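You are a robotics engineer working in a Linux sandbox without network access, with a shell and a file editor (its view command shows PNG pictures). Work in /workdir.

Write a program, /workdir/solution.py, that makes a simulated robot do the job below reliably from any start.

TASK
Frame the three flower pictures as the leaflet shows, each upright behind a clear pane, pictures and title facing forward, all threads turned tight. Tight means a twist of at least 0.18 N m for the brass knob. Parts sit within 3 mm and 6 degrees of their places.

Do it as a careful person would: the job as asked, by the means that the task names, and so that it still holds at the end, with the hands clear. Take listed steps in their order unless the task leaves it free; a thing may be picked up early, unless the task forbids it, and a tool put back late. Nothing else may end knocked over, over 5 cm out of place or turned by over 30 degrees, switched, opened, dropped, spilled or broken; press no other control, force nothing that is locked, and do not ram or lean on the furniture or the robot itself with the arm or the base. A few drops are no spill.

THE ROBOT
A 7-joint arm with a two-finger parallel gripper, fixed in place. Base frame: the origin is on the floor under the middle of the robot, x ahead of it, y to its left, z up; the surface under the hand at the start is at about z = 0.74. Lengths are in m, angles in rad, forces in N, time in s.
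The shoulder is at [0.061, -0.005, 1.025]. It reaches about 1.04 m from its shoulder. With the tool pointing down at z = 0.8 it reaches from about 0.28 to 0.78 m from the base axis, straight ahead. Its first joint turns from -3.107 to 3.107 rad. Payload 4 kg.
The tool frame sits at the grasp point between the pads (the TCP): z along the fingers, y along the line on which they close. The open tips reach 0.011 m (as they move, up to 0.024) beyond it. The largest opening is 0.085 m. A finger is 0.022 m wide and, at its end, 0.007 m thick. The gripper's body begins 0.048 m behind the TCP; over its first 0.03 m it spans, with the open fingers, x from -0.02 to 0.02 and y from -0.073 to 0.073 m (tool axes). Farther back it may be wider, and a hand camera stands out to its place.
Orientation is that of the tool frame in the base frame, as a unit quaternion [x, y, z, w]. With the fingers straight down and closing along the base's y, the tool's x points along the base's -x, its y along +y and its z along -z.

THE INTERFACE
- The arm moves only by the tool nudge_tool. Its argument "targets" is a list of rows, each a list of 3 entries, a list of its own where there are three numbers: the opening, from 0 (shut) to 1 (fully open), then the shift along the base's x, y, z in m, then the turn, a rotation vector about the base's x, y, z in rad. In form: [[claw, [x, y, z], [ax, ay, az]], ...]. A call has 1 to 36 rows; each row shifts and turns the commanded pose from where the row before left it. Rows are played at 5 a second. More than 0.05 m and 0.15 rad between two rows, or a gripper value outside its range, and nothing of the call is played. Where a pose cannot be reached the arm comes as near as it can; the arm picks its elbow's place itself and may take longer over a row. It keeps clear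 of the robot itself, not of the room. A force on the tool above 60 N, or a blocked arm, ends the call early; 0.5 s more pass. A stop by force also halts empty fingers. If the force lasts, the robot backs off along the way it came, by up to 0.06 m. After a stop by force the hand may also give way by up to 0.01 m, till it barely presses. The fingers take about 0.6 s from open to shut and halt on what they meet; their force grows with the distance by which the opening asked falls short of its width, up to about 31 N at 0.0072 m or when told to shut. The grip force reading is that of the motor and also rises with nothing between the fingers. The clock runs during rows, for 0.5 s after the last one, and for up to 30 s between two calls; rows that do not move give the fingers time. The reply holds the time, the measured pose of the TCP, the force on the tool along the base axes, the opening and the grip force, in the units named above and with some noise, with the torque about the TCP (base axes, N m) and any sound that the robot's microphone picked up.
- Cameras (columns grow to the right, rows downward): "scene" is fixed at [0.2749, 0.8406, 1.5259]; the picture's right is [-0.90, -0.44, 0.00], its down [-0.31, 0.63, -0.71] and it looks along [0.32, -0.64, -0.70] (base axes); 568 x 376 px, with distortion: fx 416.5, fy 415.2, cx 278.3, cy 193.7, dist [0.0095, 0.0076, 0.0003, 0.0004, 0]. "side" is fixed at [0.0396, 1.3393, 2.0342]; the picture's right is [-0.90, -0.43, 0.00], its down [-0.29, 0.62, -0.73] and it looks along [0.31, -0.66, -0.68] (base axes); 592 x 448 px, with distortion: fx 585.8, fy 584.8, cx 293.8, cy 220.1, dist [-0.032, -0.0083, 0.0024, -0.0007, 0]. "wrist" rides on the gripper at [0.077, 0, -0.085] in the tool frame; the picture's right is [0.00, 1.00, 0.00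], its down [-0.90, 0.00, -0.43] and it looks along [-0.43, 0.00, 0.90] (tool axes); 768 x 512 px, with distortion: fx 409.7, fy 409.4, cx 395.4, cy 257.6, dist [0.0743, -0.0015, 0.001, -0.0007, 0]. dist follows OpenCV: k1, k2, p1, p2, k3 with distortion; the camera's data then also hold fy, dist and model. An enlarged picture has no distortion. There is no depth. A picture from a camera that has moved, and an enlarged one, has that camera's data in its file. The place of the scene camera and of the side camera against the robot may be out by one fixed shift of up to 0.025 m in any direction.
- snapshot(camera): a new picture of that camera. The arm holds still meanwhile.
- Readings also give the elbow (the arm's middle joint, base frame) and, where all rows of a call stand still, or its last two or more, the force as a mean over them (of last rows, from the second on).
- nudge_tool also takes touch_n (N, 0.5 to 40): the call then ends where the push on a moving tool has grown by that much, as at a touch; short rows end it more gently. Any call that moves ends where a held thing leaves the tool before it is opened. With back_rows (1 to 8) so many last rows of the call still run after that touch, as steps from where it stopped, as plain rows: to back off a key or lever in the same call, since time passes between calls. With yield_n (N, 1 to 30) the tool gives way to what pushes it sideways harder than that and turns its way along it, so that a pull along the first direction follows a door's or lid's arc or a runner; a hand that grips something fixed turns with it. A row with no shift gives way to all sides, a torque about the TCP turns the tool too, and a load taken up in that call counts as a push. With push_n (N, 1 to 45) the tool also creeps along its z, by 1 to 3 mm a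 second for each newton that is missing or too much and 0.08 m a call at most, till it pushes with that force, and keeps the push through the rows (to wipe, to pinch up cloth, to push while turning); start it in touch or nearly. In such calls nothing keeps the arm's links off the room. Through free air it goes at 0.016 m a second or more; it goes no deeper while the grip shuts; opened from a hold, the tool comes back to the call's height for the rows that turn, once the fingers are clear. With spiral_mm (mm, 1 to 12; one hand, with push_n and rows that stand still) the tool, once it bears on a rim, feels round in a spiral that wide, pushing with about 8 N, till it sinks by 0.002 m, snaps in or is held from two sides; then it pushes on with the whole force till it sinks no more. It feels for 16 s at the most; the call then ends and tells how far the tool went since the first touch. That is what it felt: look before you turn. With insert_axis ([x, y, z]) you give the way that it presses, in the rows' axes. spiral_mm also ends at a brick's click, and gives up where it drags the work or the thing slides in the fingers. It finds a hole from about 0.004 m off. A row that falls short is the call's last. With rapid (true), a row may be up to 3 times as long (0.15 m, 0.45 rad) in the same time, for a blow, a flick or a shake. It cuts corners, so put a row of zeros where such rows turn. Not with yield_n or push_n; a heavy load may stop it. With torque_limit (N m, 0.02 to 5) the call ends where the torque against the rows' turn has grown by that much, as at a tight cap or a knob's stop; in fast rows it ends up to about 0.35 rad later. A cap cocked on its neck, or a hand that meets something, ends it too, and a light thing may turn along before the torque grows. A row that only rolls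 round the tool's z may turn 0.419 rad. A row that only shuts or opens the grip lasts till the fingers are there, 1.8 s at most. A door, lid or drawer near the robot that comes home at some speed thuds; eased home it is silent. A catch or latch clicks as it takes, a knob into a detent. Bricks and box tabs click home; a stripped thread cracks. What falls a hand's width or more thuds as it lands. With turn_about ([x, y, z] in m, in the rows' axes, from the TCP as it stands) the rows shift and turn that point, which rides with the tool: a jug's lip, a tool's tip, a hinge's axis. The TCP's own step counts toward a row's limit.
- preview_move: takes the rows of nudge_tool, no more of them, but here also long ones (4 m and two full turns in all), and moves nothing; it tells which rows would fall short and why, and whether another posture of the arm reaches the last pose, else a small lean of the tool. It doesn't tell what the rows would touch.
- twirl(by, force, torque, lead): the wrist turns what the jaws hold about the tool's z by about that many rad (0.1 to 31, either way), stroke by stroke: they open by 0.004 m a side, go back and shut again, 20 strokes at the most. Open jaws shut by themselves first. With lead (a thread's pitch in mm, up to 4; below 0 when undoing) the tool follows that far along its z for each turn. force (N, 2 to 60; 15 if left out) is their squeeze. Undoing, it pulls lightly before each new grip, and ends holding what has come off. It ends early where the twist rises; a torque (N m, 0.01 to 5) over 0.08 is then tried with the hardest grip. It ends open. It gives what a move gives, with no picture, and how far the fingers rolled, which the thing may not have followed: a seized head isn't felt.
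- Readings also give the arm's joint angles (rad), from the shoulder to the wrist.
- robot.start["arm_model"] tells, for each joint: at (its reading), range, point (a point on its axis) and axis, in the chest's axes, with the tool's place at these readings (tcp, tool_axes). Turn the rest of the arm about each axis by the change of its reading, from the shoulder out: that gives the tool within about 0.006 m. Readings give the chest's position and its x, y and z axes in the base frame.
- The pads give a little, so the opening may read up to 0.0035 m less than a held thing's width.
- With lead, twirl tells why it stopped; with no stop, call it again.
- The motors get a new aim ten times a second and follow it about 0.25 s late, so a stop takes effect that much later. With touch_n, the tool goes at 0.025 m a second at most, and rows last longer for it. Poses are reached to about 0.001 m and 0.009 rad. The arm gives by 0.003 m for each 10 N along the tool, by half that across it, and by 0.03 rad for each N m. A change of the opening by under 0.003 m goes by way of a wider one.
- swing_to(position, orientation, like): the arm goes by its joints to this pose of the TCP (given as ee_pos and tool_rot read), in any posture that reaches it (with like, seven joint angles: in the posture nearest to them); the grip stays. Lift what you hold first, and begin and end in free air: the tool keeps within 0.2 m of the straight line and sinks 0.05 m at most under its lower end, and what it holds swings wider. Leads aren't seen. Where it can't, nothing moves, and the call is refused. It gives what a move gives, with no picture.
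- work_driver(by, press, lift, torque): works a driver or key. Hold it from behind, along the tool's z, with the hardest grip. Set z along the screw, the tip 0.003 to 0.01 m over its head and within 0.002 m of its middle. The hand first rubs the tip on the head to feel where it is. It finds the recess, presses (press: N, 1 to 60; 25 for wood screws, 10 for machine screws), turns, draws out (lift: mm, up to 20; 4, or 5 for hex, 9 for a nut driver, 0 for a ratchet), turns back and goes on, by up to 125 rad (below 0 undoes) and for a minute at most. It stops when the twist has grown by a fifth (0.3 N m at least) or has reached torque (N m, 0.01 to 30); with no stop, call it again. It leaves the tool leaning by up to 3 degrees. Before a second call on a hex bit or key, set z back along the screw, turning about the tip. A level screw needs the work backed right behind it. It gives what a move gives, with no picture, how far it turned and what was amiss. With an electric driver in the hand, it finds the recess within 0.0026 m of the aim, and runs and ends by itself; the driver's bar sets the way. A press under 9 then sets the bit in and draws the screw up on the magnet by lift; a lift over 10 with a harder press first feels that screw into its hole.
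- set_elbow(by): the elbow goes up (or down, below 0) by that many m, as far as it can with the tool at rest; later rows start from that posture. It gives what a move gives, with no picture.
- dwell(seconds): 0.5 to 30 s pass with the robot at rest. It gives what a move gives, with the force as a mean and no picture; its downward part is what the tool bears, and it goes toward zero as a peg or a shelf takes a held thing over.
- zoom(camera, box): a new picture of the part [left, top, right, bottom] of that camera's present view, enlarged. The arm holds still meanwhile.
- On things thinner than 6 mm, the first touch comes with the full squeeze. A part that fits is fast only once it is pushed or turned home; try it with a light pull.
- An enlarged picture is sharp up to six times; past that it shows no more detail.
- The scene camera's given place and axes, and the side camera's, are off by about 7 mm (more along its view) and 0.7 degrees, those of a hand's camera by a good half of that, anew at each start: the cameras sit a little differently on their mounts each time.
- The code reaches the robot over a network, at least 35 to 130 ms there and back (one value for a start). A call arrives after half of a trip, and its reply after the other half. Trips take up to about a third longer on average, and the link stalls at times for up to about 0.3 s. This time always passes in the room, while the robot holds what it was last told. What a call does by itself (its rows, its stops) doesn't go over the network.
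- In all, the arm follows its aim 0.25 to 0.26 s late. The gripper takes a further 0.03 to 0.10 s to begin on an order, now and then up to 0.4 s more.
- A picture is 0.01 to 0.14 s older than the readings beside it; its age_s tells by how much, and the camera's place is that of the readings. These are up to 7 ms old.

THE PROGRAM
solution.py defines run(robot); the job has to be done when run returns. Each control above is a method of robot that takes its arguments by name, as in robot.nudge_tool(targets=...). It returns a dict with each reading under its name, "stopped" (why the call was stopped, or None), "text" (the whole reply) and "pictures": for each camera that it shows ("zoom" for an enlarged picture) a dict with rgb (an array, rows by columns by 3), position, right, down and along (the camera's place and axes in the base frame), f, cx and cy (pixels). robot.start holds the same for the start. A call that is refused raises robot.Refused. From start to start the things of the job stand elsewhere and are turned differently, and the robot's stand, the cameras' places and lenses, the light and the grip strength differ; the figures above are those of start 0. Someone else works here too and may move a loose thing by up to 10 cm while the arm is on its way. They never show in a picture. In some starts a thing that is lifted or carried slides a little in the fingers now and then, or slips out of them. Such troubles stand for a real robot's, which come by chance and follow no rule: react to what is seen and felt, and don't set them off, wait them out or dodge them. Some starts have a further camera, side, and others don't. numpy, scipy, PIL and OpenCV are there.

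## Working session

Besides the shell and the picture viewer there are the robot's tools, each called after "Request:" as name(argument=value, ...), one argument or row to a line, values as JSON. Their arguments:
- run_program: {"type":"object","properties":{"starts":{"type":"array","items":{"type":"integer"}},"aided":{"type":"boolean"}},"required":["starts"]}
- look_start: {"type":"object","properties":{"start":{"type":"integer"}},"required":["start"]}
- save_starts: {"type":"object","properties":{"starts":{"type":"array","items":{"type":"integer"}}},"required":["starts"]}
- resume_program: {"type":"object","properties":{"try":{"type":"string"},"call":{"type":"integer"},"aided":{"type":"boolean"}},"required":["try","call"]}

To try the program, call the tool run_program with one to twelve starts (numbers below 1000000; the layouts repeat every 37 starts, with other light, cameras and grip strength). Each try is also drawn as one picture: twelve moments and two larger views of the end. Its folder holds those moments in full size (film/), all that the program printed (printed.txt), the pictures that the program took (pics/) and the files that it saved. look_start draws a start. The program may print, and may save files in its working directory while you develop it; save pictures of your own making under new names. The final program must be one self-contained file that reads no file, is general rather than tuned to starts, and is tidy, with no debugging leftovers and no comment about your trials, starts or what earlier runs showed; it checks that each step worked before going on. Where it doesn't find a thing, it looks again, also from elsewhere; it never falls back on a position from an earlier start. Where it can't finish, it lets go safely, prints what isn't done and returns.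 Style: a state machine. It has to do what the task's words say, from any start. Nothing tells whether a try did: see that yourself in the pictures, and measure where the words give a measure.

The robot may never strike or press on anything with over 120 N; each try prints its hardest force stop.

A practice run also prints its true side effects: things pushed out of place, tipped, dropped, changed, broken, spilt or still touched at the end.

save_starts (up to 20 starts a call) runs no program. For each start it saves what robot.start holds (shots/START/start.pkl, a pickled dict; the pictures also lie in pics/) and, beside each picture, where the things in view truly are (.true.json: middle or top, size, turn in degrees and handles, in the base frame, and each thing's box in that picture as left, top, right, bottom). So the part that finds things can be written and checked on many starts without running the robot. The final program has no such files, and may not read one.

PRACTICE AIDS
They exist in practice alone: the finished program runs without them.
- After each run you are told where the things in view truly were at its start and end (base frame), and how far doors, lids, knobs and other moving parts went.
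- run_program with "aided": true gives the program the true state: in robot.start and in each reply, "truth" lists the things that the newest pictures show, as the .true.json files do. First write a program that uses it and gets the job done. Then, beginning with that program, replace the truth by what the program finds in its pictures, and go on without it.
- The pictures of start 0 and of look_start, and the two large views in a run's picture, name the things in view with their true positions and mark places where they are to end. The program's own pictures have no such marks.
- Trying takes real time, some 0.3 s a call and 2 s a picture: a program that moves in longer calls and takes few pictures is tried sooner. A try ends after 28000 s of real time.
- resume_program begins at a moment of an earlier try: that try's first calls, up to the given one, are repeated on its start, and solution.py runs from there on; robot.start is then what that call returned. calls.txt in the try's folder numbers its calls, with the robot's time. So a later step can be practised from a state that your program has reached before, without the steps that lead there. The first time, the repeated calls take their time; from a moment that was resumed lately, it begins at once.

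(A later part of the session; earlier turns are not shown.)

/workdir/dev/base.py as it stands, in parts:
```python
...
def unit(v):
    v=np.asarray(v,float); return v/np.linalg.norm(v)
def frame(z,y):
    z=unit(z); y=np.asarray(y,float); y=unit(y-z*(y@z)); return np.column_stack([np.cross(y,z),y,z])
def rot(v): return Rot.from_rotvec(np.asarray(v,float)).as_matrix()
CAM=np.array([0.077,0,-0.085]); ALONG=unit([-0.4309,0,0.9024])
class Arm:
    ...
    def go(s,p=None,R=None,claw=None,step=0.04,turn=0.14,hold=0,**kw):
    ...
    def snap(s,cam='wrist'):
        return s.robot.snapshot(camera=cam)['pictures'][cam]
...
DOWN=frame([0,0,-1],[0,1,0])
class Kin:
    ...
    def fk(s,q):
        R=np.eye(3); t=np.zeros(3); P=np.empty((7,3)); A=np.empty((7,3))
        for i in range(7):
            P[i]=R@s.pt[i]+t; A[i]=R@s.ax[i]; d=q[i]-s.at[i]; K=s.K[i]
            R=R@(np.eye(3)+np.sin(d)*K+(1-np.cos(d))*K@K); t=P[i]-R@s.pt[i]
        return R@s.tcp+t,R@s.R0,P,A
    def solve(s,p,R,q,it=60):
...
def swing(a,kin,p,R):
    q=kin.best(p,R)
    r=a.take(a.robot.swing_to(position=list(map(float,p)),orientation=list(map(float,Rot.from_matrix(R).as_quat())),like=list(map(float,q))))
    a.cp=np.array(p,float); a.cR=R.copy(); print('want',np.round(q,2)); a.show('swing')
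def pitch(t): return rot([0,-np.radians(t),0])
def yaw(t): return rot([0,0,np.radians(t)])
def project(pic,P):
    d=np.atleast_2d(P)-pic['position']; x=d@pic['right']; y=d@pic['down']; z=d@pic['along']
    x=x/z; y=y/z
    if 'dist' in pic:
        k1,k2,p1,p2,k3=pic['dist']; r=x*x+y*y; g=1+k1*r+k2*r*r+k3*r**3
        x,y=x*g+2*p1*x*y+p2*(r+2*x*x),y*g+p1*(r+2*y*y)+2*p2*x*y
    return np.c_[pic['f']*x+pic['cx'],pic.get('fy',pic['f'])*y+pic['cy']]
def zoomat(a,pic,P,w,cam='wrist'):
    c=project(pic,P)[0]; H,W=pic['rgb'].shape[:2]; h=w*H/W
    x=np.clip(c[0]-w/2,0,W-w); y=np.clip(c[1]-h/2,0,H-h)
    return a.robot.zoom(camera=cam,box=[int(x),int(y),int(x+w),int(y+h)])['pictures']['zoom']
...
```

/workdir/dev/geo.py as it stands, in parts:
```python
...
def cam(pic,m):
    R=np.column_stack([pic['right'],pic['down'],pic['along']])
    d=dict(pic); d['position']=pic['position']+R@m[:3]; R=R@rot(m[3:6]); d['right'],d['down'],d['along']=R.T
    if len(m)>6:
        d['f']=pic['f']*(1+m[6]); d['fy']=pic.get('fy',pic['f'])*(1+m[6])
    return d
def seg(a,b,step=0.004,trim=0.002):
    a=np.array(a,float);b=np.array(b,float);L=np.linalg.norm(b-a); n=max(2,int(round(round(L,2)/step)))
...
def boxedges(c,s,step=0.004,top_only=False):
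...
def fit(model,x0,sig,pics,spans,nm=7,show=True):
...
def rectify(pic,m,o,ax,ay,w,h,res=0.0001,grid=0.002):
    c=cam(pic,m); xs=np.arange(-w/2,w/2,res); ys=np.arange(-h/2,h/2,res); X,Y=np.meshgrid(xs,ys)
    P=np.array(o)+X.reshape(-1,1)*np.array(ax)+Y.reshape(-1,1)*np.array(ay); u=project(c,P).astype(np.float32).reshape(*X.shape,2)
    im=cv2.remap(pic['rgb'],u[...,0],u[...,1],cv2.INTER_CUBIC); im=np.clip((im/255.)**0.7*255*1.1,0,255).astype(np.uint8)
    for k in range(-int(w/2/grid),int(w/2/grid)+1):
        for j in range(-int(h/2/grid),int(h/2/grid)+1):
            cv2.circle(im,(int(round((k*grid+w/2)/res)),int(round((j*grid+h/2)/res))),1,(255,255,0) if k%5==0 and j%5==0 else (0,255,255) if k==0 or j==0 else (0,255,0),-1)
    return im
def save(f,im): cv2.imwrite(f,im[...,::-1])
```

```bash
cd /workdir && python3 - <<'EOF'
s=open('dev/geo.py').read()
s=s.replace("""    return d
def seg""","""    if len(m)>7 and 'dist' in pic:
        d['fy']=d['fy']*(1+m[7]); d['cx']=pic['cx']+m[8]*400; d['cy']=pic['cy']+m[9]*400; d['dist']=pic['dist']+np.r_[m[10:14],0]
    if len(m)>14:
        J=pic['J']; w=J[3:]@m[14:21]; d['position']=d['position']+J[:3]@m[14:21]; R=rot(w)@R; d['right'],d['down'],d['along']=R.T
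    return d
def seg""")
open('dev/geo.py','w').write(s)
EOF
cat > t3.py <<'EOF'
import sys,re; sys.path.insert(0,'dev')
from geo import *
S=pickle.load(open('dev/S5.pkl','rb'))
st=pickle.load(open('shots/0/start.pkl','rb')); kin=Kin(st)
for l in open('runs/005_start0/printed.txt'):
    m=re.match(r'([a-l]) t .* p (\[.*?\]) err.* q (\[.*?\])',l)
    if m:
        q=eval(m[3]); p,R,P,A=kin.fk(q); S[m[1]]['J']=np.vstack([np.cross(A,S[m[1]]['position']-P).T,A.T])
        print(m[1],np.round((p-np.array(m[2][1:-1].split(),float))*1e3,1),end=' ')
print()
def model(p):
    E=[];B=[]
    def add(c,s,ds=(0,0,0),**k):
        e=boxedges([0,0,0],s,**k); f=1+np.array(ds)/s
        E.extend([(P*f+c+p[:3],T) for P,T in e]); B.append((np.array(c)+p[:3],np.array(s)*f))
    add([0.56,0.275,0.759],[0.032,0.324,0.014],top_only=True)
    add([0.605,0.275,0.746],[0.34,0.82,0.012],(-.0006,-.0006,0),top_only=True,step=0.01)
    for y in (0.07,0.015,-0.04,-0.095): add([0.512,y,0.766],[0.114,0.022,0.028],top_only=True)
    add([0.657,0.275,0.752+0.009+0.001],[0.084,0.34,0.018],(-.0006,-.001,0),top_only=True)
    return E,B
m0=np.load('dev/m0.npy'); pics={k:S[k] for k in 'abcdefghijkl'}
for name,si,sj in (('mount',0,0),('intr',.01,0),('joint',0,.005),('both',.01,.005)):
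    x=np.r_[m0,np.zeros(14),-.001,-.001,0]
    for i in range(2): x=fit(model,x,[.005]*3+[.01]*3+[si]*8+[sj]*7+[.002]*3,pics,[.002,.0015,.001,.001,.0007,.0007],nm=21,show=i==1)
    print(name,np.round(x[:6]*1e3,1),np.round(x[6:14]*1e3,1),np.round(x[14:21]*1e3,1),np.round(x[21:]*1e3,1))
EOF
python3 t3.py
```

```text
a [-0.1  0.  -0.2] b [-0.3  0.1 -0.3] c [-0.  0. -0.] d [-0.  -0.2 -0.5] e [-0.7  0.3 -0.1] f [-0.2  0.4  0.4] g [ 0.1 -0.2 -0.4] h [0.  0.1 0.1] i [0.6 0.2 0. ] j [-0.3 -0.  -0.6] k [ 0.3  0.5 -0.8] l [-0.7  0.6 -0.3] 
a 167 0.32 | b 216 0.23 | c 240 0.12 | d 462 0.19 | e 283 0.23 | f 365 0.27 | g 352 0.24 | h 446 0.44 | i 288 0.25 | j 569 0.31 | k 366 0.27 | l 197 0.37 | 
mount [ 5.1 -3.1  2.1  1.2 -4.8 -3.3] [0. 0. 0. 0. 0. 0. 0. 0.] [0. 0. 0. 0. 0. 0. 0.] [-0.8 -1.2 -0. ]
a 166 0.25 | b 216 0.11 | c 240 0.11 | d 461 0.19 | e 283 0.20 | f 365 0.22 | g 353 0.23 | h 446 0.40 | i 287 0.24 | j 570 0.27 | k 365 0.25 | l 199 0.23 | 
intr [ 5.  -3.4  2.7  3.7 -3.  -3.3] [-1.1  1.   1.3 -3.9 -7.9  7.5 -0.   1.3] [0. 0. 0. 0. 0. 0. 0.] [-0.8 -1.3 -0.1]
a 164 0.20 | b 214 0.20 | c 240 0.13 | d 461 0.21 | e 284 0.21 | f 366 0.25 | g 353 0.23 | h 446 0.39 | i 286 0.23 | j 570 0.26 | k 367 0.25 | l 198 0.11 | 
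joint [ 4.9 -2.9  1.8  1.7 -4.9 -2.6] [0. 0. 0. 0. 0. 0. 0. 0.] [-1.  -2.1 -1.3 -0.1  0.2  0.5  0.7] [-0.5 -0.9  1.3]
a 165 0.15 | b 215 0.14 | c 240 0.12 | d 462 0.18 | e 284 0.21 | f 366 0.18 | g 353 0.21 | h 445 0.32 | i 288 0.19 | j 569 0.21 | k 366 0.21 | l 198 0.11 | 
both [ 5.2 -3.3  2.4  3.8 -4.5 -2.7] [-1.3  1.4  1.2 -3.8 -7.   6.8 -0.1  0.6] [-0.9 -0.8 -1.  -0.3 -0.3  0.2  1.1] [-0.6 -1.   0.5]
```

```bash
cd /workdir && cat > t4.py <<'EOF'
import sys,re; sys.path.insert(0,'dev')
from geo import *
from scipy.optimize import least_squares
from scipy import ndimage as ni
S=pickle.load(open('dev/S5.pkl','rb'))
st=pickle.load(open('shots/0/start.pkl','rb')); kin=Kin(st)
for l in open('runs/005_start0/printed.txt'):
    m=re.match(r'([a-l]) t .* p (\[.*?\]) err.* q (\[.*?\])',l)
    if m:
        q=eval(m[3]); p,R,P,A=kin.fk(q); S[m[1]]['J']=np.vstack([np.cross(A,S[m[1]]['position']-P).T,A.T])
m0=np.load('dev/m0.npy')
def back(c,u,z):
    K=np.array([[c['f'],0,c['cx']],[0,c['fy'],c['cy']],[0,0,1]]); x=cv2.undistortPointsIter(u.reshape(-1,1,2),K,c['dist'],None,None,(3,30,1e-9)).reshape(-1,2)
    d=x[:,:1]*c['right']+x[:,1:]*c['down']+c['along']; return c['position']+d*((z-c['position'][2])/d[:,2:])
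obs=[]
for k in 'abcdefghijkl':
    L=np.log(S[k]['rgb'].astype(np.float32)+10); a=L[...,1]-L[...,0]
    d=np.abs(cv2.GaussianBlur(a,(0,0),1.2)-cv2.medianBlur(a,5)*0-ni.median_filter(a,17))
    pk=(d==ni.maximum_filter(d,9))&(d>0.07); U=[]
    for y,x in zip(*np.nonzero(pk)):
        if 9<x<758 and 9<y<502:
            w=d[y-7:y+8,x-7:x+8]; ring=np.r_[w[0],w[-1],w[:,0],w[:,-1]]
            if ring.max()<0.35*d[y,x]:
                w=np.maximum(w-0.4*d[y,x],0); cy,cx=ni.center_of_mass(w); U.append((x-7+cx,y-7+cy))
    if not U: continue
    U=np.array(U); P=back(cam(S[k],m0),U,0.752)
    for u,p in zip(U,P):
        if 0.44<p[0]<0.77 and -0.13<p[1]<0.68: obs.append((k,u,p))
P=np.array([o[2] for o in obs]); from scipy.cluster.hierarchy import fclusterdata
lab=fclusterdata(P,0.003,'distance',method='average'); T=[[obs[i] for i in np.nonzero(lab==l)[0]] for l in set(lab)]
T=[t for t in T if len(t)>=3 and len({o[0] for o in t})==len(t)]; print(len(T),sum(map(len,T)))
ks=sorted({o[0] for t in T for o in t}); idx={k:np.array([i for i,t in enumerate(T) for o in t if o[0]==k]) for k in ks}; U={k:np.array([o[1] for t in T for o in t if o[0]==k]) for k in ks}
def res(x,det=False):
    P={k:back(cam(S[k],x[:21]),U[k],0.752+x[21])[:,:2] for k in ks}; M=np.zeros((len(T),2)); n=np.zeros(len(T))
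    for k in ks: M[idx[k]]+=P[k]; n[idx[k]]+=1
    M/=n[:,None]
    if det: print(' '.join('%s:%d %s %.2f |'%(k,len(idx[k]),np.round(np.median(P[k]-M[idx[k]],0)*1e3,2),np.median(np.linalg.norm(P[k]-M[idx[k]],axis=1))*1e3) for k in ks))
    return np.concatenate([(P[k]-M[idx[k]]).ravel() for k in ks])/0.0002
for name,si,sj in (('mount',0,0),('intr',.01,0),('joint',0,.005),('both',.01,.005)):
    sig=np.array([.005]*3+[.01]*3+[si]*8+[sj]*7+[.002]); x0=np.r_[m0,np.zeros(15)]
    r=least_squares(lambda y:np.r_[res(x0+y*sig),y],np.zeros(22),loss='cauchy'); x=x0+r.x*sig
    print(name,round(r.cost,1),np.round(x[:6]*1e3,1),np.round(x[6:14]*1e3,1),np.round(x[14:21]*1e3,1),np.round(x[21:]*1e3,1)); res(x,True)
EOF
python3 t4.py
```

```text
37 160
mount 44.2 [ 5.3 -2.9  2.2  1.9 -5.9 -2.1] [0. 0. 0. 0. 0. 0. 0. 0.] [0. 0. 0. 0. 0. 0. 0.] [0.2]
b:1 [ 0.04 -0.09] 0.10 | d:18 [0.01 0.13] 0.15 | e:15 [-0.27  0.03] 0.29 | f:24 [-0.07 -0.13] 0.15 | g:26 [ 0.13 -0.02] 0.14 | h:23 [ 0.06 -0.05] 0.10 | i:8 [0.05 0.05] 0.08 | j:21 [0.   0.04] 0.13 | k:19 [0.04 0.02] 0.08 | l:5 [-0.09  0.02] 0.16 |
intr 40.3 [ 5.2 -3.2  1.8  1.4 -5.3 -2.1] [ 0.8  0.7  0.2 -0.4  3.3 -3.6  0.2  0.4] [0. 0. 0. 0. 0. 0. 0.] [0.2]
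b:1 [-0.11 -0.09] 0.15 | d:18 [-0.04  0.11] 0.15 | e:15 [-0.24  0.06] 0.26 | f:24 [-0.06 -0.11] 0.16 | g:26 [ 0.13 -0.01] 0.13 | h:23 [ 0.07 -0.02] 0.08 | i:8 [0.05 0.06] 0.12 | j:21 [0.01 0.02] 0.11 | k:19 [0.   0.05] 0.07 | l:5 [-0.1   0.01] 0.13 |
joint 34.0 [ 5.4 -2.8  1.9  1.6 -6.4 -2.1] [0. 0. 0. 0. 0. 0. 0. 0.] [-0.6 -0.1 -1.1 -0.5  0.7  1.1  0. ] [0.9]
b:1 [0.09 0.47] 0.47 | d:18 [0.05 0.09] 0.14 | e:15 [-0.14  0.12] 0.19 | f:24 [-0.07 -0.06] 0.11 | g:26 [ 0.08 -0.01] 0.10 | h:23 [-0.05 -0.04] 0.10 | i:8 [0.05 0.04] 0.08 | j:21 [ 0.03 -0.04] 0.10 | k:19 [ 0.05 -0.01] 0.09 | l:5 [-0.05 -0.05] 0.10 |
both 30.6 [ 5.3 -3.   1.3  1.5 -6.  -1.9] [ 1.3  0.7  0.2 -0.6  2.8 -2.4 -0.   0.2] [-0.6 -0.1 -1.2 -0.6  0.6  1.1  0.3] [1.]
b:1 [-0.03  0.4 ] 0.40 | d:18 [0.01 0.09] 0.12 | e:15 [-0.09  0.12] 0.15 | f:24 [-0.07 -0.07] 0.10 | g:26 [ 0.11 -0.01] 0.12 | h:23 [-0.05 -0.02] 0.08 | i:8 [0.05 0.02] 0.10 | j:21 [ 0.03 -0.07] 0.11 | k:19 [0.04 0.01] 0.07 | l:5 [-0.04 -0.05] 0.12 |
```

```bash
cd /workdir && cat > t5.py <<'EOF'
import sys; sys.path.insert(0,'dev')
from geo import *
S=pickle.load(open('dev/S5.pkl','rb')); S4=pickle.load(open('dev/S4.pkl','rb'))
m=np.array([5.3,-2.9,2.2,1.9,-5.9,-2.1,0])*1e-3
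O=np.array([-0.0008,-0.0012,0])
def tri(*a):
    A=np.zeros((3,3));b=np.zeros(3);L=[]
    for p,u in a:
        c=cam(p,m); x=np.array([(u[0]-c['cx'])/c['f'],(u[1]-c['cy'])/c.get('fy',c['f'])])
        if 'dist' in c: x=cv2.undistortPoints(x.reshape(1,1,2),np.eye(3),c['dist']).ravel()
        d=unit(x[0]*c['right']+x[1]*c['down']+c['along']); M=np.eye(3)-np.outer(d,d); A+=M; b+=M@c['position']; L.append((M,c['position']))
    P=np.linalg.solve(A,b); return P,[round(np.linalg.norm(M@(P-o))*1e3,2) for M,o in L]
if __name__=='__main__':
  ims=[rectify(S['a0'],m,O+[0.455,-0.095,0.766],[0,1,0],[0,0,-1],0.04,0.04,0.00008,0.001),
  rectify(S['g0'],m,O+[0.665,0.131,0.772],[0,1,0],[1,0,0],0.06,0.06,0.00012),
  rectify(S['k0'],m,O+[0.665,0.131,0.772],[0,1,0],[1,0,0],0.06,0.06,0.00012),
  rectify(S['e2'],m,O+[0.56,0.131,0.766],[0,1,0],[1,0,0],0.04,0.04,0.00008,0.001),
  rectify(S['e0'],m,O+[0.625,0.245,0.778],[0,1,0],[1,0,0],0.03,0.03,0.00006,0.001),
  rectify(S4['c1'],m,O+[0.625,0.245,0.778],[0,1,0],[1,0,0],0.03,0.03,0.00006,0.001)]
  ims=[i[:500,:500] for i in ims]
  save('pics/m.png',np.vstack([np.hstack(ims[:3]),np.hstack(ims[3:])]))
  print(tri((S['g0'],(287,315)),(S['k0'],(709,226))),tri((S['g0'],(287,315)),(S['k0'],(709,226)))[0]-O)
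EOF
python3 t5.py
```

```text
(array([0.6633, 0.1314, 0.9155]), [np.float64(1.52), np.float64(1.52)]) [0.6641 0.1326 0.9155]
```

View /workdir/pics/m.png

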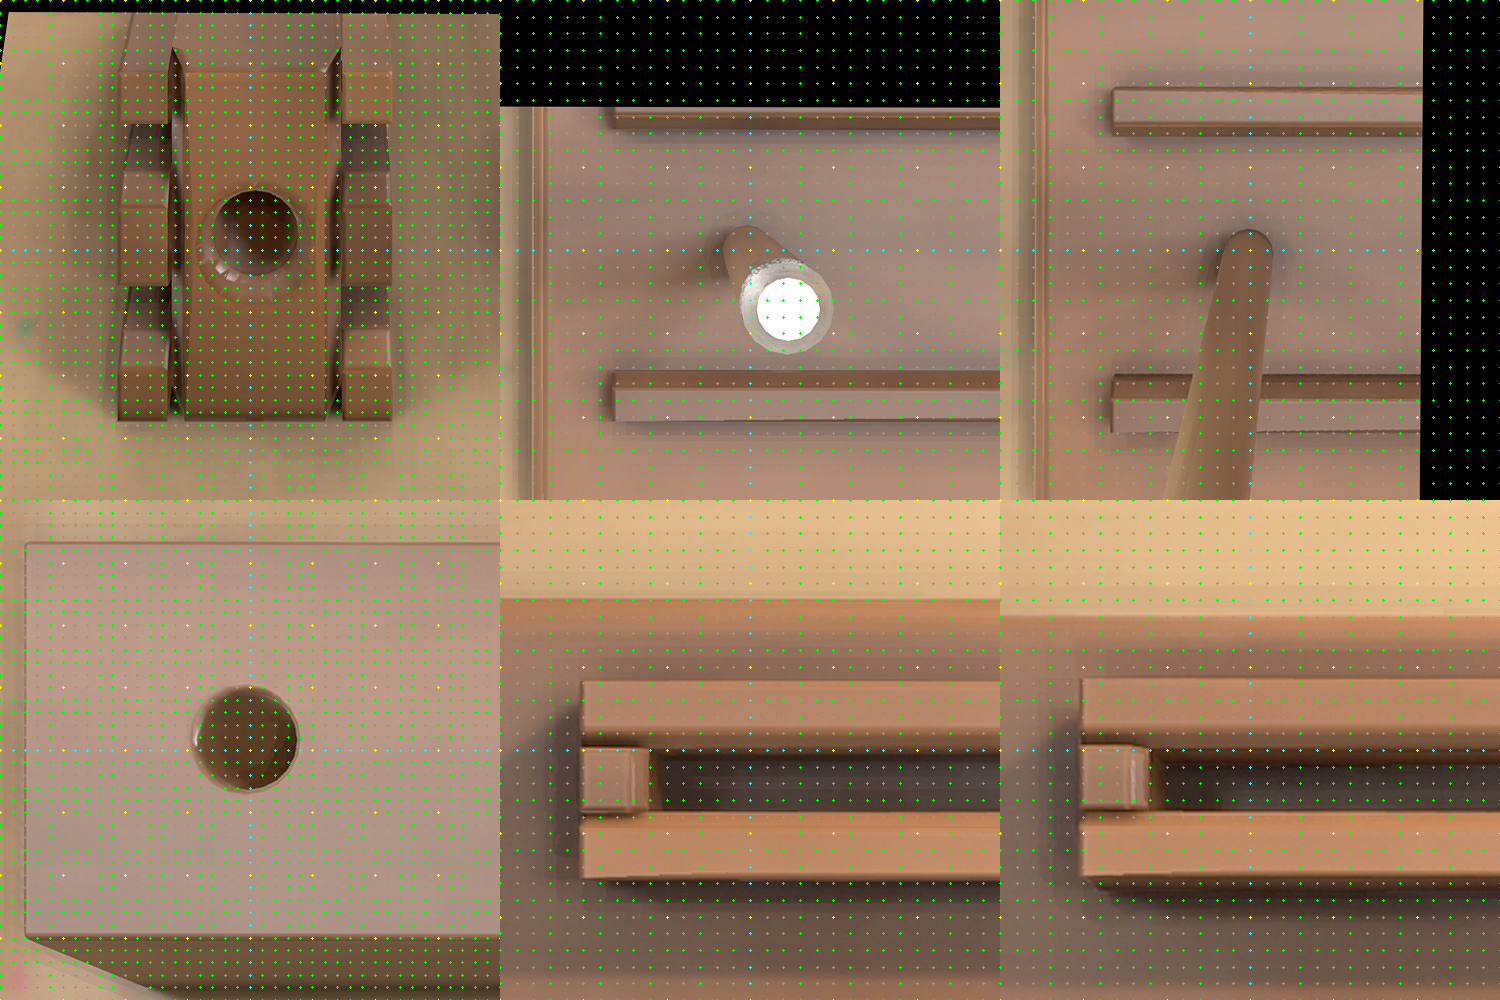

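```bash
cd /workdir
cat > dev/e4.py <<'EOF'
def run(robot):
    a=Arm(robot); k=Kin(robot.start); S={}
    T=robot.start['truth']; t=[x for x in T if x['name']=='title plate'][0]
    Y=yaw(t['yaw']+90); O=np.array(t['centre'])+Y@np.array([0.18,-0.10,-0.011]); S['O']=O; S['Y']=Y; S['truth']=T; S['start']=robot.start['pictures']
    FAR=yaw(180)@DOWN
    def view(n,target,dist,R,first=False):
        R=Y@R; p=O+Y@np.array(target)-R@ALONG*dist-R@CAM
        if first: swing(a,k,p,R)
        pv=robot.preview_move(targets=[[0,list(map(float,p-a.p)),list(map(float,Rot.from_matrix(R@a.R.T).as_rotvec()))]])
        if 'every' not in pv['text']: print(n,pv['text'])
        a.cp=a.p.copy(); a.cR=a.R.copy(); a.go(p,R,claw=0,hold=2); S[n]=a.snap(); S[n]['q']=a.last['joint angles']; S[n]['p']=a.p; S[n]['R']=a.R
    view('a',[-0.06,-0.25,0],0.40,pitch(25)@FAR,True)
    view('b',[-0.06,0,0],0.40,pitch(25)@FAR)
    view('c',[-0.06,0.24,0],0.40,rot([0.15,0,0])@pitch(25)@FAR)
    view('d',[-0.02,0.0,0.02],0.32,yaw(75)@pitch(50)@FAR)
    view('e',[0.0,0,0.02],0.30,pitch(60)@FAR)
    view('f',[-0.02,-0.06,0.02],0.30,yaw(-80)@pitch(0)@FAR)
    if abs(O[0]-0.665)<0.001 and abs(O[1]-0.275)<0.001:
        sc=robot.start['pictures']['scene']; P=np.array([0.5,0.25,0.98]); d=unit((P-sc['position'])*[1,1,0]); al=unit(P-sc['position'])
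        for n,y,c in (('h1',al,1),('h2',np.cross(sc['down'],al),1),('h3',np.cross(sc['down'],al),0.26)):
            R=frame(unit(np.array([0,0,-1])-al*(-al[2])),y)
            try: swing(a,k,P,R)
            except Exception as e: print(e); continue
            a.go(claw=c,hold=4); S[n]=zoomat(a,sc,P-R[:,2]*0.13,250,'scene'); S[n]['p']=a.p; S[n]['R']=a.R; S[n+'w']=a.snap()
    pickle.dump(S,open('S.pkl','wb'))
EOF
cat dev/base.py dev/e4.py > solution.py
```

```text
(no output)
```

Request:
run_program(
  starts=[1,3,5,16],
  aided=true,
)

```text
start 1: the program ran to its end; ended at 25 s after 19 calls; force stops 0; side effects: none; picture: runs/006_start1/film.png
truly, at the start (base frame, m): grooved post middle [0.305, -0.207, 0.766], turned -135.0 degrees; grooved post middle [0.267, -0.245, 0.766], turned -135.0 degrees; grooved post middle [0.228, -0.284, 0.766], turned -135.0 degrees; grooved post middle [0.189, -0.323, 0.766], turned -135.0 degrees; fern picture middle [0.75, 0.12, 0.808], turned -135.0 degrees; acrylic pane middle [0.325, -0.347, 0.808], turned -135.0 degrees; rose picture middle [0.622, 0.148, 0.808], turned -135.0 degrees; acrylic pane middle [0.364, -0.385, 0.808], turned -135.0 degrees; poppy picture middle [0.771, -0.014, 0.808], turned -135.0 degrees; acrylic pane middle [0.403, -0.424, 0.808], turned -135.0 degrees; top rail middle [0.655, -0.219, 0.759], turned -123.0 degrees; title plate middle [0.502, 0.028, 0.763], turned -135.0 degrees; brass knob middle [0.172, -0.202, 0.755], turned 154.0 degrees; brass knob middle [0.346, -0.176, 0.767], turned -9.0 degrees; frame foot middle [0.553, -0.164, 0.831], turned -135.0 degrees; framing board middle [0.516, -0.127, 0.753], turned -135.0 degrees
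truly, at the end (base frame, m): grooved post middle [0.305, -0.207, 0.766], turned -135.0 degrees; grooved post middle [0.267, -0.245, 0.766], turned -135.0 degrees; grooved post middle [0.228, -0.284, 0.766], turned -135.0 degrees; grooved post middle [0.189, -0.323, 0.766], turned -135.0 degrees; fern picture middle [0.75, 0.12, 0.808], turned -135.0 degrees; acrylic pane middle [0.325, -0.347, 0.808], turned -135.0 degrees; rose picture middle [0.622, 0.148, 0.808], turned -135.0 degrees; acrylic pane middle [0.364, -0.385, 0.808], turned -135.0 degrees; poppy picture middle [0.771, -0.014, 0.808], turned -135.0 degrees; acrylic pane middle [0.403, -0.424, 0.808], turned -135.0 degrees; top rail middle [0.655, -0.219, 0.759], turned -123.0 degrees; title plate middle [0.502, 0.028, 0.763], turned -135.0 degrees; brass knob middle [0.172, -0.202, 0.755], turned 154.0 degrees; brass knob middle [0.346, -0.176, 0.767], turned -9.0 degrees; frame foot middle [0.553, -0.164, 0.831], turned -135.0 degrees; framing board middle [0.516, -0.127, 0.753], turned -135.0 degrees
want [-0.86 -0.09 -0.    2.06 -0.05  0.74  0.1 ]
swing t 8.0 p [ 0.3179 -0.2825  1.0428] err mm [-0.1  0.5  0.4] rerr [ 0.0001 -0.0022  0.0034] F [0.7, 0.1, 0.1] T [0.0, 0.0, 0.02] op 0.085 0.1 q [-0.845, -0.093, 0.017, 2.058, -0.051, 0.74, 0.11] None None
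e would fall short: row 1 (row 1: joint 4 at its end (1 is at the shoulder); short by 0.089 m and 0.82 rad; another posture of the arm reaches the last pose)

start 3: the program ran to its end; ended at 50 s after 31 calls; force stops 0; side effects: none; picture: runs/006_start3/film.png
truly, at the start (base frame, m): grooved post middle [0.512, 0.07, 0.766], turned -90.0 degrees; grooved post middle [0.512, 0.015, 0.766], turned -90.0 degrees; grooved post middle [0.512, -0.04, 0.766], turned -90.0 degrees; grooved post middle [0.512, -0.095, 0.766], turned -90.0 degrees; fern picture middle [0.595, 0.615, 0.808], turned -90.0 degrees; acrylic pane middle [0.625, -0.015, 0.808], turned -90.0 degrees; rose picture middle [0.485, 0.545, 0.808], turned -90.0 degrees; acrylic pane middle [0.68, -0.015, 0.808], turned -90.0 degrees; poppy picture middle [0.705, 0.535, 0.808], turned -90.0 degrees; acrylic pane middle [0.735, -0.015, 0.808], turned -90.0 degrees; top rail middle [0.56, 0.275, 0.759], turned -90.0 degrees; title plate middle [0.485, 0.375, 0.763], turned -90.0 degrees; brass knob middle [0.585, 0.494, 0.767], turned 114.0 degrees; brass knob middle [0.424, -0.088, 0.755], turned 115.0 degrees; framing board middle [0.605, 0.275, 0.753], turned -90.0 degrees; frame foot middle [0.657, 0.275, 0.831], turned -90.0 degrees
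truly, at the end (base frame, m): grooved post middle [0.512, 0.07, 0.766], turned -90.0 degrees; grooved post middle [0.512, 0.015, 0.766], turned -90.0 degrees; grooved post middle [0.512, -0.04, 0.766], turned -90.0 degrees; grooved post middle [0.512, -0.095, 0.766], turned -90.0 degrees; fern picture middle [0.595, 0.615, 0.808], turned -90.0 degrees; acrylic pane middle [0.625, -0.015, 0.808], turned -90.0 degrees; rose picture middle [0.485, 0.545, 0.808], turned -90.0 degrees; acrylic pane middle [0.68, -0.015, 0.808], turned -90.0 degrees; poppy picture middle [0.705, 0.535, 0.808], turned -90.0 degrees; acrylic pane middle [0.735, -0.015, 0.808], turned -90.0 degrees; top rail middle [0.56, 0.275, 0.759], turned -90.0 degrees; title plate middle [0.485, 0.375, 0.763], turned -90.0 degrees; brass knob middle [0.585, 0.494, 0.767], turned 114.0 degrees; brass knob middle [0.424, -0.088, 0.755], turned 115.0 degrees; framing board middle [0.605, 0.275, 0.753], turned -90.0 degrees; frame foot middle [0.657, 0.275, 0.831], turned -90.0 degrees
want [ 0.06  0.22  0.    1.72  0.04  0.77 -0.08]
swing t 8.3 p [0.5751 0.0247 1.0428] err mm [ 0.3 -0.3  0.4] rerr [ 0.0024  0.0007 -0.0015] F [0.3, 0.4, 1.0] T [0.0, -0.02, 0.0] op 0.0849 0.1 q [0.077, 0.218, 0.019, 1.717, 0.028, 0.771, -0.075] None None
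want [ 0.19  0.62 -0.03  1.36 -0.52  1.37  0.46]
swing t 36.4 p [0.5006 0.2503 0.9796] err mm [ 0.6  0.3 -0.4] rerr [ 0.0021 -0.0018 -0.0007] F [-0.4, 0.6, -0.2] T [0.02, -0.01, 0.0] op 0.0001 31.5 q [0.168, 0.618, -0.063, 1.361, -0.499, 1.363, 0.454] None None
want [ 0.19  0.62 -0.03  1.36 -0.52  1.38 -1.1 ]
swing t 44.4 p [0.5002 0.2496 0.9801] err mm [ 0.2 -0.4  0.1] rerr [0.0044 0.0003 0.0018] F [-0.7, 0.1, -0.2] T [-0.04, -0.01, 0.0] op 0.085 0.1 q [0.199, 0.618, -0.003, 1.361, -0.532, 1.382, -1.089] None None
want [ 0.19  0.62 -0.03  1.36 -0.52  1.38 -1.1 ]
swing t 47.3 p [0.5002 0.2496 0.9801] err mm [ 0.2 -0.4  0.1] rerr [0.0044 0.0003 0.0018] F [0.1, -0.3, -0.6] T [0.01, 0.04, -0.01] op 0.085 0.0 q [0.199, 0.618, -0.003, 1.361, -0.532, 1.382, -1.089] None None

start 5: the program ran to its end; ended at 24 s after 19 calls; force stops 0; side effects: none; picture: runs/006_start5/film.png
truly, at the start (base frame, m): grooved post middle [0.562, 0.02, 0.766], turned -90.0 degrees; grooved post middle [0.562, -0.035, 0.766], turned -90.0 degrees; grooved post middle [0.562, -0.09, 0.766], turned -90.0 degrees; grooved post middle [0.562, -0.145, 0.766], turned -90.0 degrees; fern picture middle [0.645, 0.565, 0.808], turned -90.0 degrees; acrylic pane middle [0.675, -0.065, 0.808], turned -90.0 degrees; rose picture middle [0.535, 0.495, 0.808], turned -90.0 degrees; acrylic pane middle [0.73, -0.065, 0.808], turned -90.0 degrees; poppy picture middle [0.755, 0.485, 0.808], turned -90.0 degrees; acrylic pane middle [0.785, -0.065, 0.808], turned -90.0 degrees; top rail middle [0.61, 0.225, 0.759], turned -90.0 degrees; title plate middle [0.535, 0.325, 0.763], turned -90.0 degrees; brass knob middle [0.7, 0.008, 0.767], turned 128.0 degrees; brass knob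 middle [0.517, 0.236, 0.767], turned -112.0 degrees; framing board middle [0.655, 0.225, 0.753], turned -90.0 degrees; frame foot middle [0.707, 0.225, 0.831], turned -90.0 degrees
truly, at the end (base frame, m): grooved post middle [0.562, 0.02, 0.766], turned -90.0 degrees; grooved post middle [0.562, -0.035, 0.766], turned -90.0 degrees; grooved post middle [0.562, -0.09, 0.766], turned -90.0 degrees; grooved post middle [0.562, -0.145, 0.766], turned -90.0 degrees; fern picture middle [0.645, 0.565, 0.808], turned -90.0 degrees; acrylic pane middle [0.675, -0.065, 0.808], turned -90.0 degrees; rose picture middle [0.535, 0.495, 0.808], turned -90.0 degrees; acrylic pane middle [0.73, -0.065, 0.808], turned -90.0 degrees; poppy picture middle [0.755, 0.485, 0.808], turned -90.0 degrees; acrylic pane middle [0.785, -0.065, 0.808], turned -90.0 degrees; top rail middle [0.61, 0.225, 0.759], turned -90.0 degrees; title plate middle [0.535, 0.325, 0.763], turned -90.0 degrees; brass knob middle [0.7, 0.008, 0.767], turned 128.0 degrees; brass knob middle [0.517, 0.236, 0.767], turned -112.0 degrees; frame foot middle [0.707, 0.225, 0.831], turned -90.0 degrees; framing board middle [0.655, 0.225, 0.753], turned -90.0 degrees
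want [-0.06  0.33 -0.    1.56 -0.03  0.81  0.08]
swing t 7.8 p [ 0.6251 -0.0251  1.0427] err mm [ 0.3 -0.1  0.3] rerr [-0.0043  0.0007  0.0011] F [-0.2, 0.1, 0.4] T [-0.04, -0.04, -0.01] op 0.0851 0.0 q [-0.065, 0.332, -0.007, 1.56, -0.026, 0.815, 0.073] None None

start 16: the program ran to its end; ended at 25 s after 19 calls; force stops 0; side effects: none; picture: runs/006_start16/film.png
truly, at the start (base frame, m): grooved post middle [0.412, 0.07, 0.766], turned -90.0 degrees; grooved post middle [0.412, 0.015, 0.766], turned -90.0 degrees; grooved post middle [0.412, -0.04, 0.766], turned -90.0 degrees; grooved post middle [0.412, -0.095, 0.766], turned -90.0 degrees; fern picture middle [0.495, 0.615, 0.808], turned -90.0 degrees; acrylic pane middle [0.525, -0.015, 0.808], turned -90.0 degrees; rose picture middle [0.385, 0.545, 0.808], turned -90.0 degrees; acrylic pane middle [0.58, -0.015, 0.808], turned -90.0 degrees; poppy picture middle [0.605, 0.535, 0.808], turned -90.0 degrees; acrylic pane middle [0.635, -0.015, 0.808], turned -90.0 degrees; top rail middle [0.685, 0.301, 0.755], turned -89.0 degrees; title plate middle [0.385, 0.375, 0.763], turned -90.0 degrees; brass knob middle [0.481, 0.32, 0.767], turned -158.0 degrees; brass knob middle [0.39, 0.301, 0.767], turned 32.0 degrees; framing board middle [0.505, 0.275, 0.753], turned -90.0 degrees; frame foot middle [0.557, 0.275, 0.831], turned -90.0 degrees
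truly, at the end (base frame, m): grooved post middle [0.412, 0.07, 0.766], turned -90.0 degrees; grooved post middle [0.412, 0.015, 0.766], turned -90.0 degrees; grooved post middle [0.412, -0.04, 0.766], turned -90.0 degrees; grooved post middle [0.412, -0.095, 0.766], turned -90.0 degrees; fern picture middle [0.495, 0.615, 0.808], turned -90.0 degrees; acrylic pane middle [0.525, -0.015, 0.808], turned -90.0 degrees; rose picture middle [0.385, 0.545, 0.808], turned -90.0 degrees; acrylic pane middle [0.58, -0.015, 0.808], turned -90.0 degrees; poppy picture middle [0.605, 0.535, 0.808], turned -90.0 degrees; acrylic pane middle [0.635, -0.015, 0.808], turned -90.0 degrees; top rail middle [0.685, 0.301, 0.755], turned -89.0 degrees; title plate middle [0.385, 0.375, 0.763], turned -90.0 degrees; brass knob middle [0.481, 0.32, 0.767], turned -158.0 degrees; brass knob middle [0.39, 0.301, 0.767], turned 32.0 degrees; frame foot middle [0.557, 0.275, 0.831], turned -90.0 degrees; framing board middle [0.505, 0.275, 0.753], turned -90.0 degrees
want [ 0.08 -0.01 -0.    1.98  0.05  0.74 -0.11]
swing t 7.6 p [0.4748 0.0253 1.0423] err mm [ 0.   0.3 -0.1] rerr [0.0011 0.0007 0.0043] F [-0.2, -0.2, -0.3] T [0.02, 0.01, 0.0] op 0.0852 0.1 q [0.346, -0.019, 0.26, 1.99, 0.056, 0.735, -0.113] None None
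e would fall short: row 1 (row 1: joint 4 at its end (1 is at the shoulder); short by 0.075 m and 0.681 rad; another posture of the arm reaches the last pose)
```

```bash
cd /workdir; ls runs
```

```text
002_start0
003_start0
004_start0
005_start0
006_start1
006_start16
006_start3
006_start5
```

```bash
cd /workdir && for s in 1 3 5 16; do cp runs/006_start$s/S.pkl dev/C$s.pkl; done; cat > t5.py <<'EOF'
import sys; sys.path.insert(0,'dev')
from geo import *
S=pickle.load(open('dev/C3.pkl','rb')); ims=[]
for n,a in (('h1',0),('h2',1),('h3',1)):
    p=S[n]; R=p['R']; im=rectify(p,np.zeros(7),p['p']-R[:,2]*0.13,R[:,a],R[:,2],0.26,0.36,0.0005,0.01); ims.append(im[:720,:520])
save('pics/m.png',np.hstack(ims))
ims=[cv2.resize(S[k]['rgb'],None,fx=.5,fy=.5,interpolation=cv2.INTER_AREA) for k in ['a','b','c','d','e','f','h1w','h3w']]
save('pics/m2.png',np.vstack([np.hstack(ims[:4]),np.hstack(ims[4:])]))
EOF
python3 t5.py
```

```text
(no output)
```

View /workdir/pics/m.png

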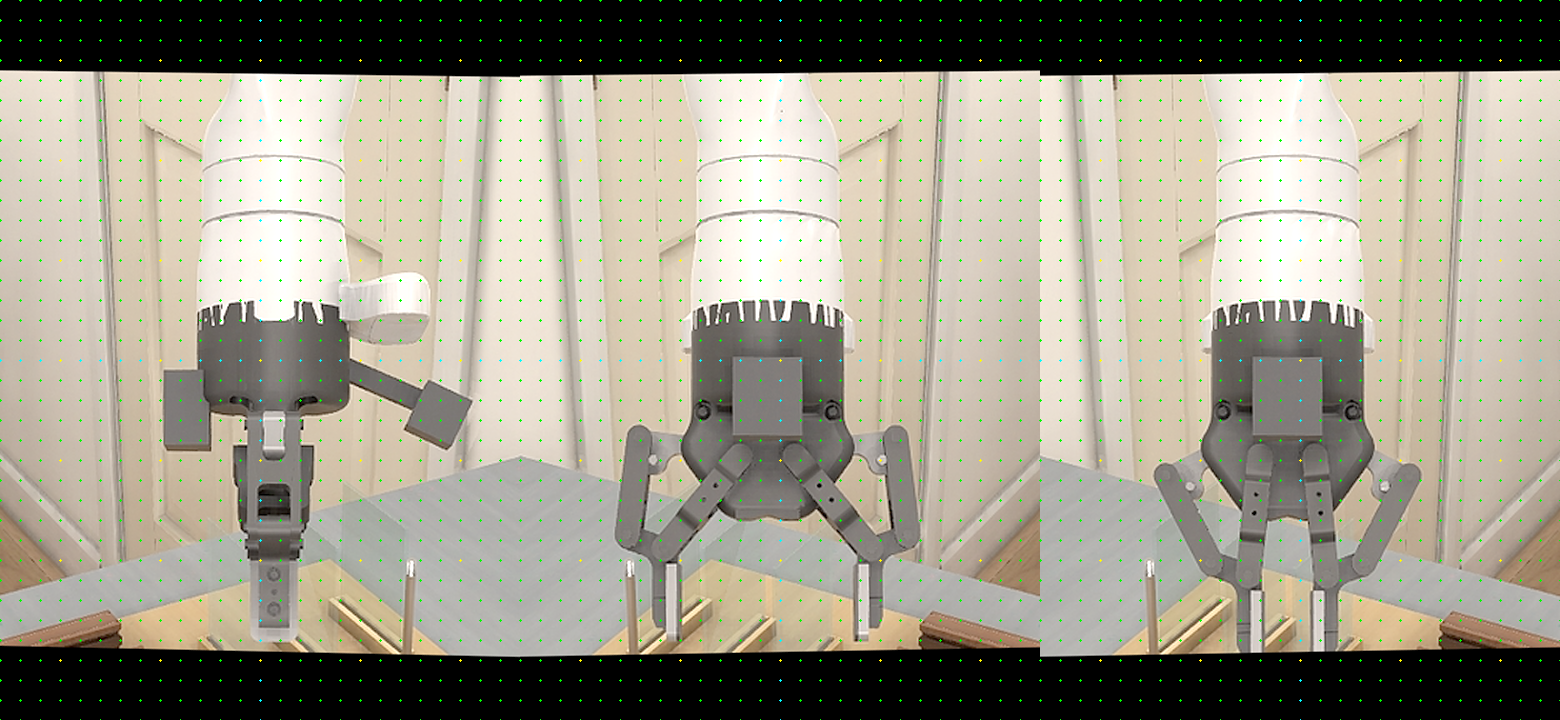

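View /workdir/pics/m2.png

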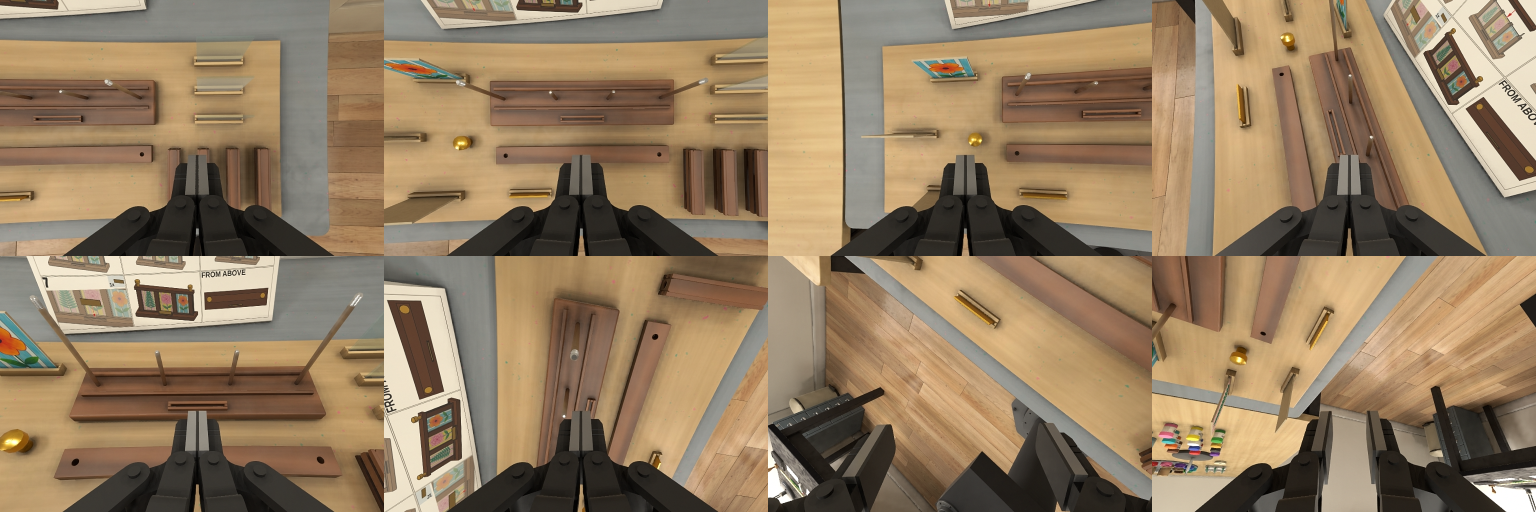

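```bash
cd /workdir
cat > t5.py <<'EOF'
import sys,json; sys.path.insert(0,'dev')
from geo import *
def truth(s):
    T=[x for c in ('scene','side','wrist') for x in json.load(open(f'shots/{s}/pics/000_{c}.true.json'))['things']]
    t=[x for x in T if x['name']=='title plate'][0]
    Y=yaw(t['yaw']+90); return np.array(t['centre'])+Y@np.array([0.18,-0.10,-0.011]),Y
def ortho(c,O,Y,z,res=0.004):
    U,V=np.meshgrid(np.arange(0.34,-0.34,-res),np.arange(0.56,-0.56,-res),indexing='ij'); P=O+np.c_[U.ravel(),V.ravel(),np.full(U.size,z)]@Y.T
    u=project(c,P).astype(np.float32).reshape(*U.shape,2); return cv2.remap(c['rgb'],u[...,0],u[...,1],cv2.INTER_LINEAR)
if __name__=='__main__':
  ims=[];f=[]
  for s in range(20):
    st=pickle.load(open(f'shots/{s}/start.pkl','rb')); O,Y=truth(s); im=ortho(st['pictures']['scene'],O,Y,-0.008); im[45,::3]=(255,0,0); ims.append(im)
    L=np.log(im.astype(np.float32)+8); y=L[...,0]-L[...,2]; m=L[...,0]+L[...,2]-2*L[...,1]
    f.append(np.dstack([np.clip(m*400+128,0,255),np.clip(y*200+50,0,255),np.clip(y*200+50,0,255)]).astype(np.uint8))
  save('pics/m.png',np.vstack([np.hstack(ims[i*5:i*5+5]) for i in range(4)]+[np.hstack(f[2:7])]))
EOF
python3 t5.py
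```

```text
(no output)
```

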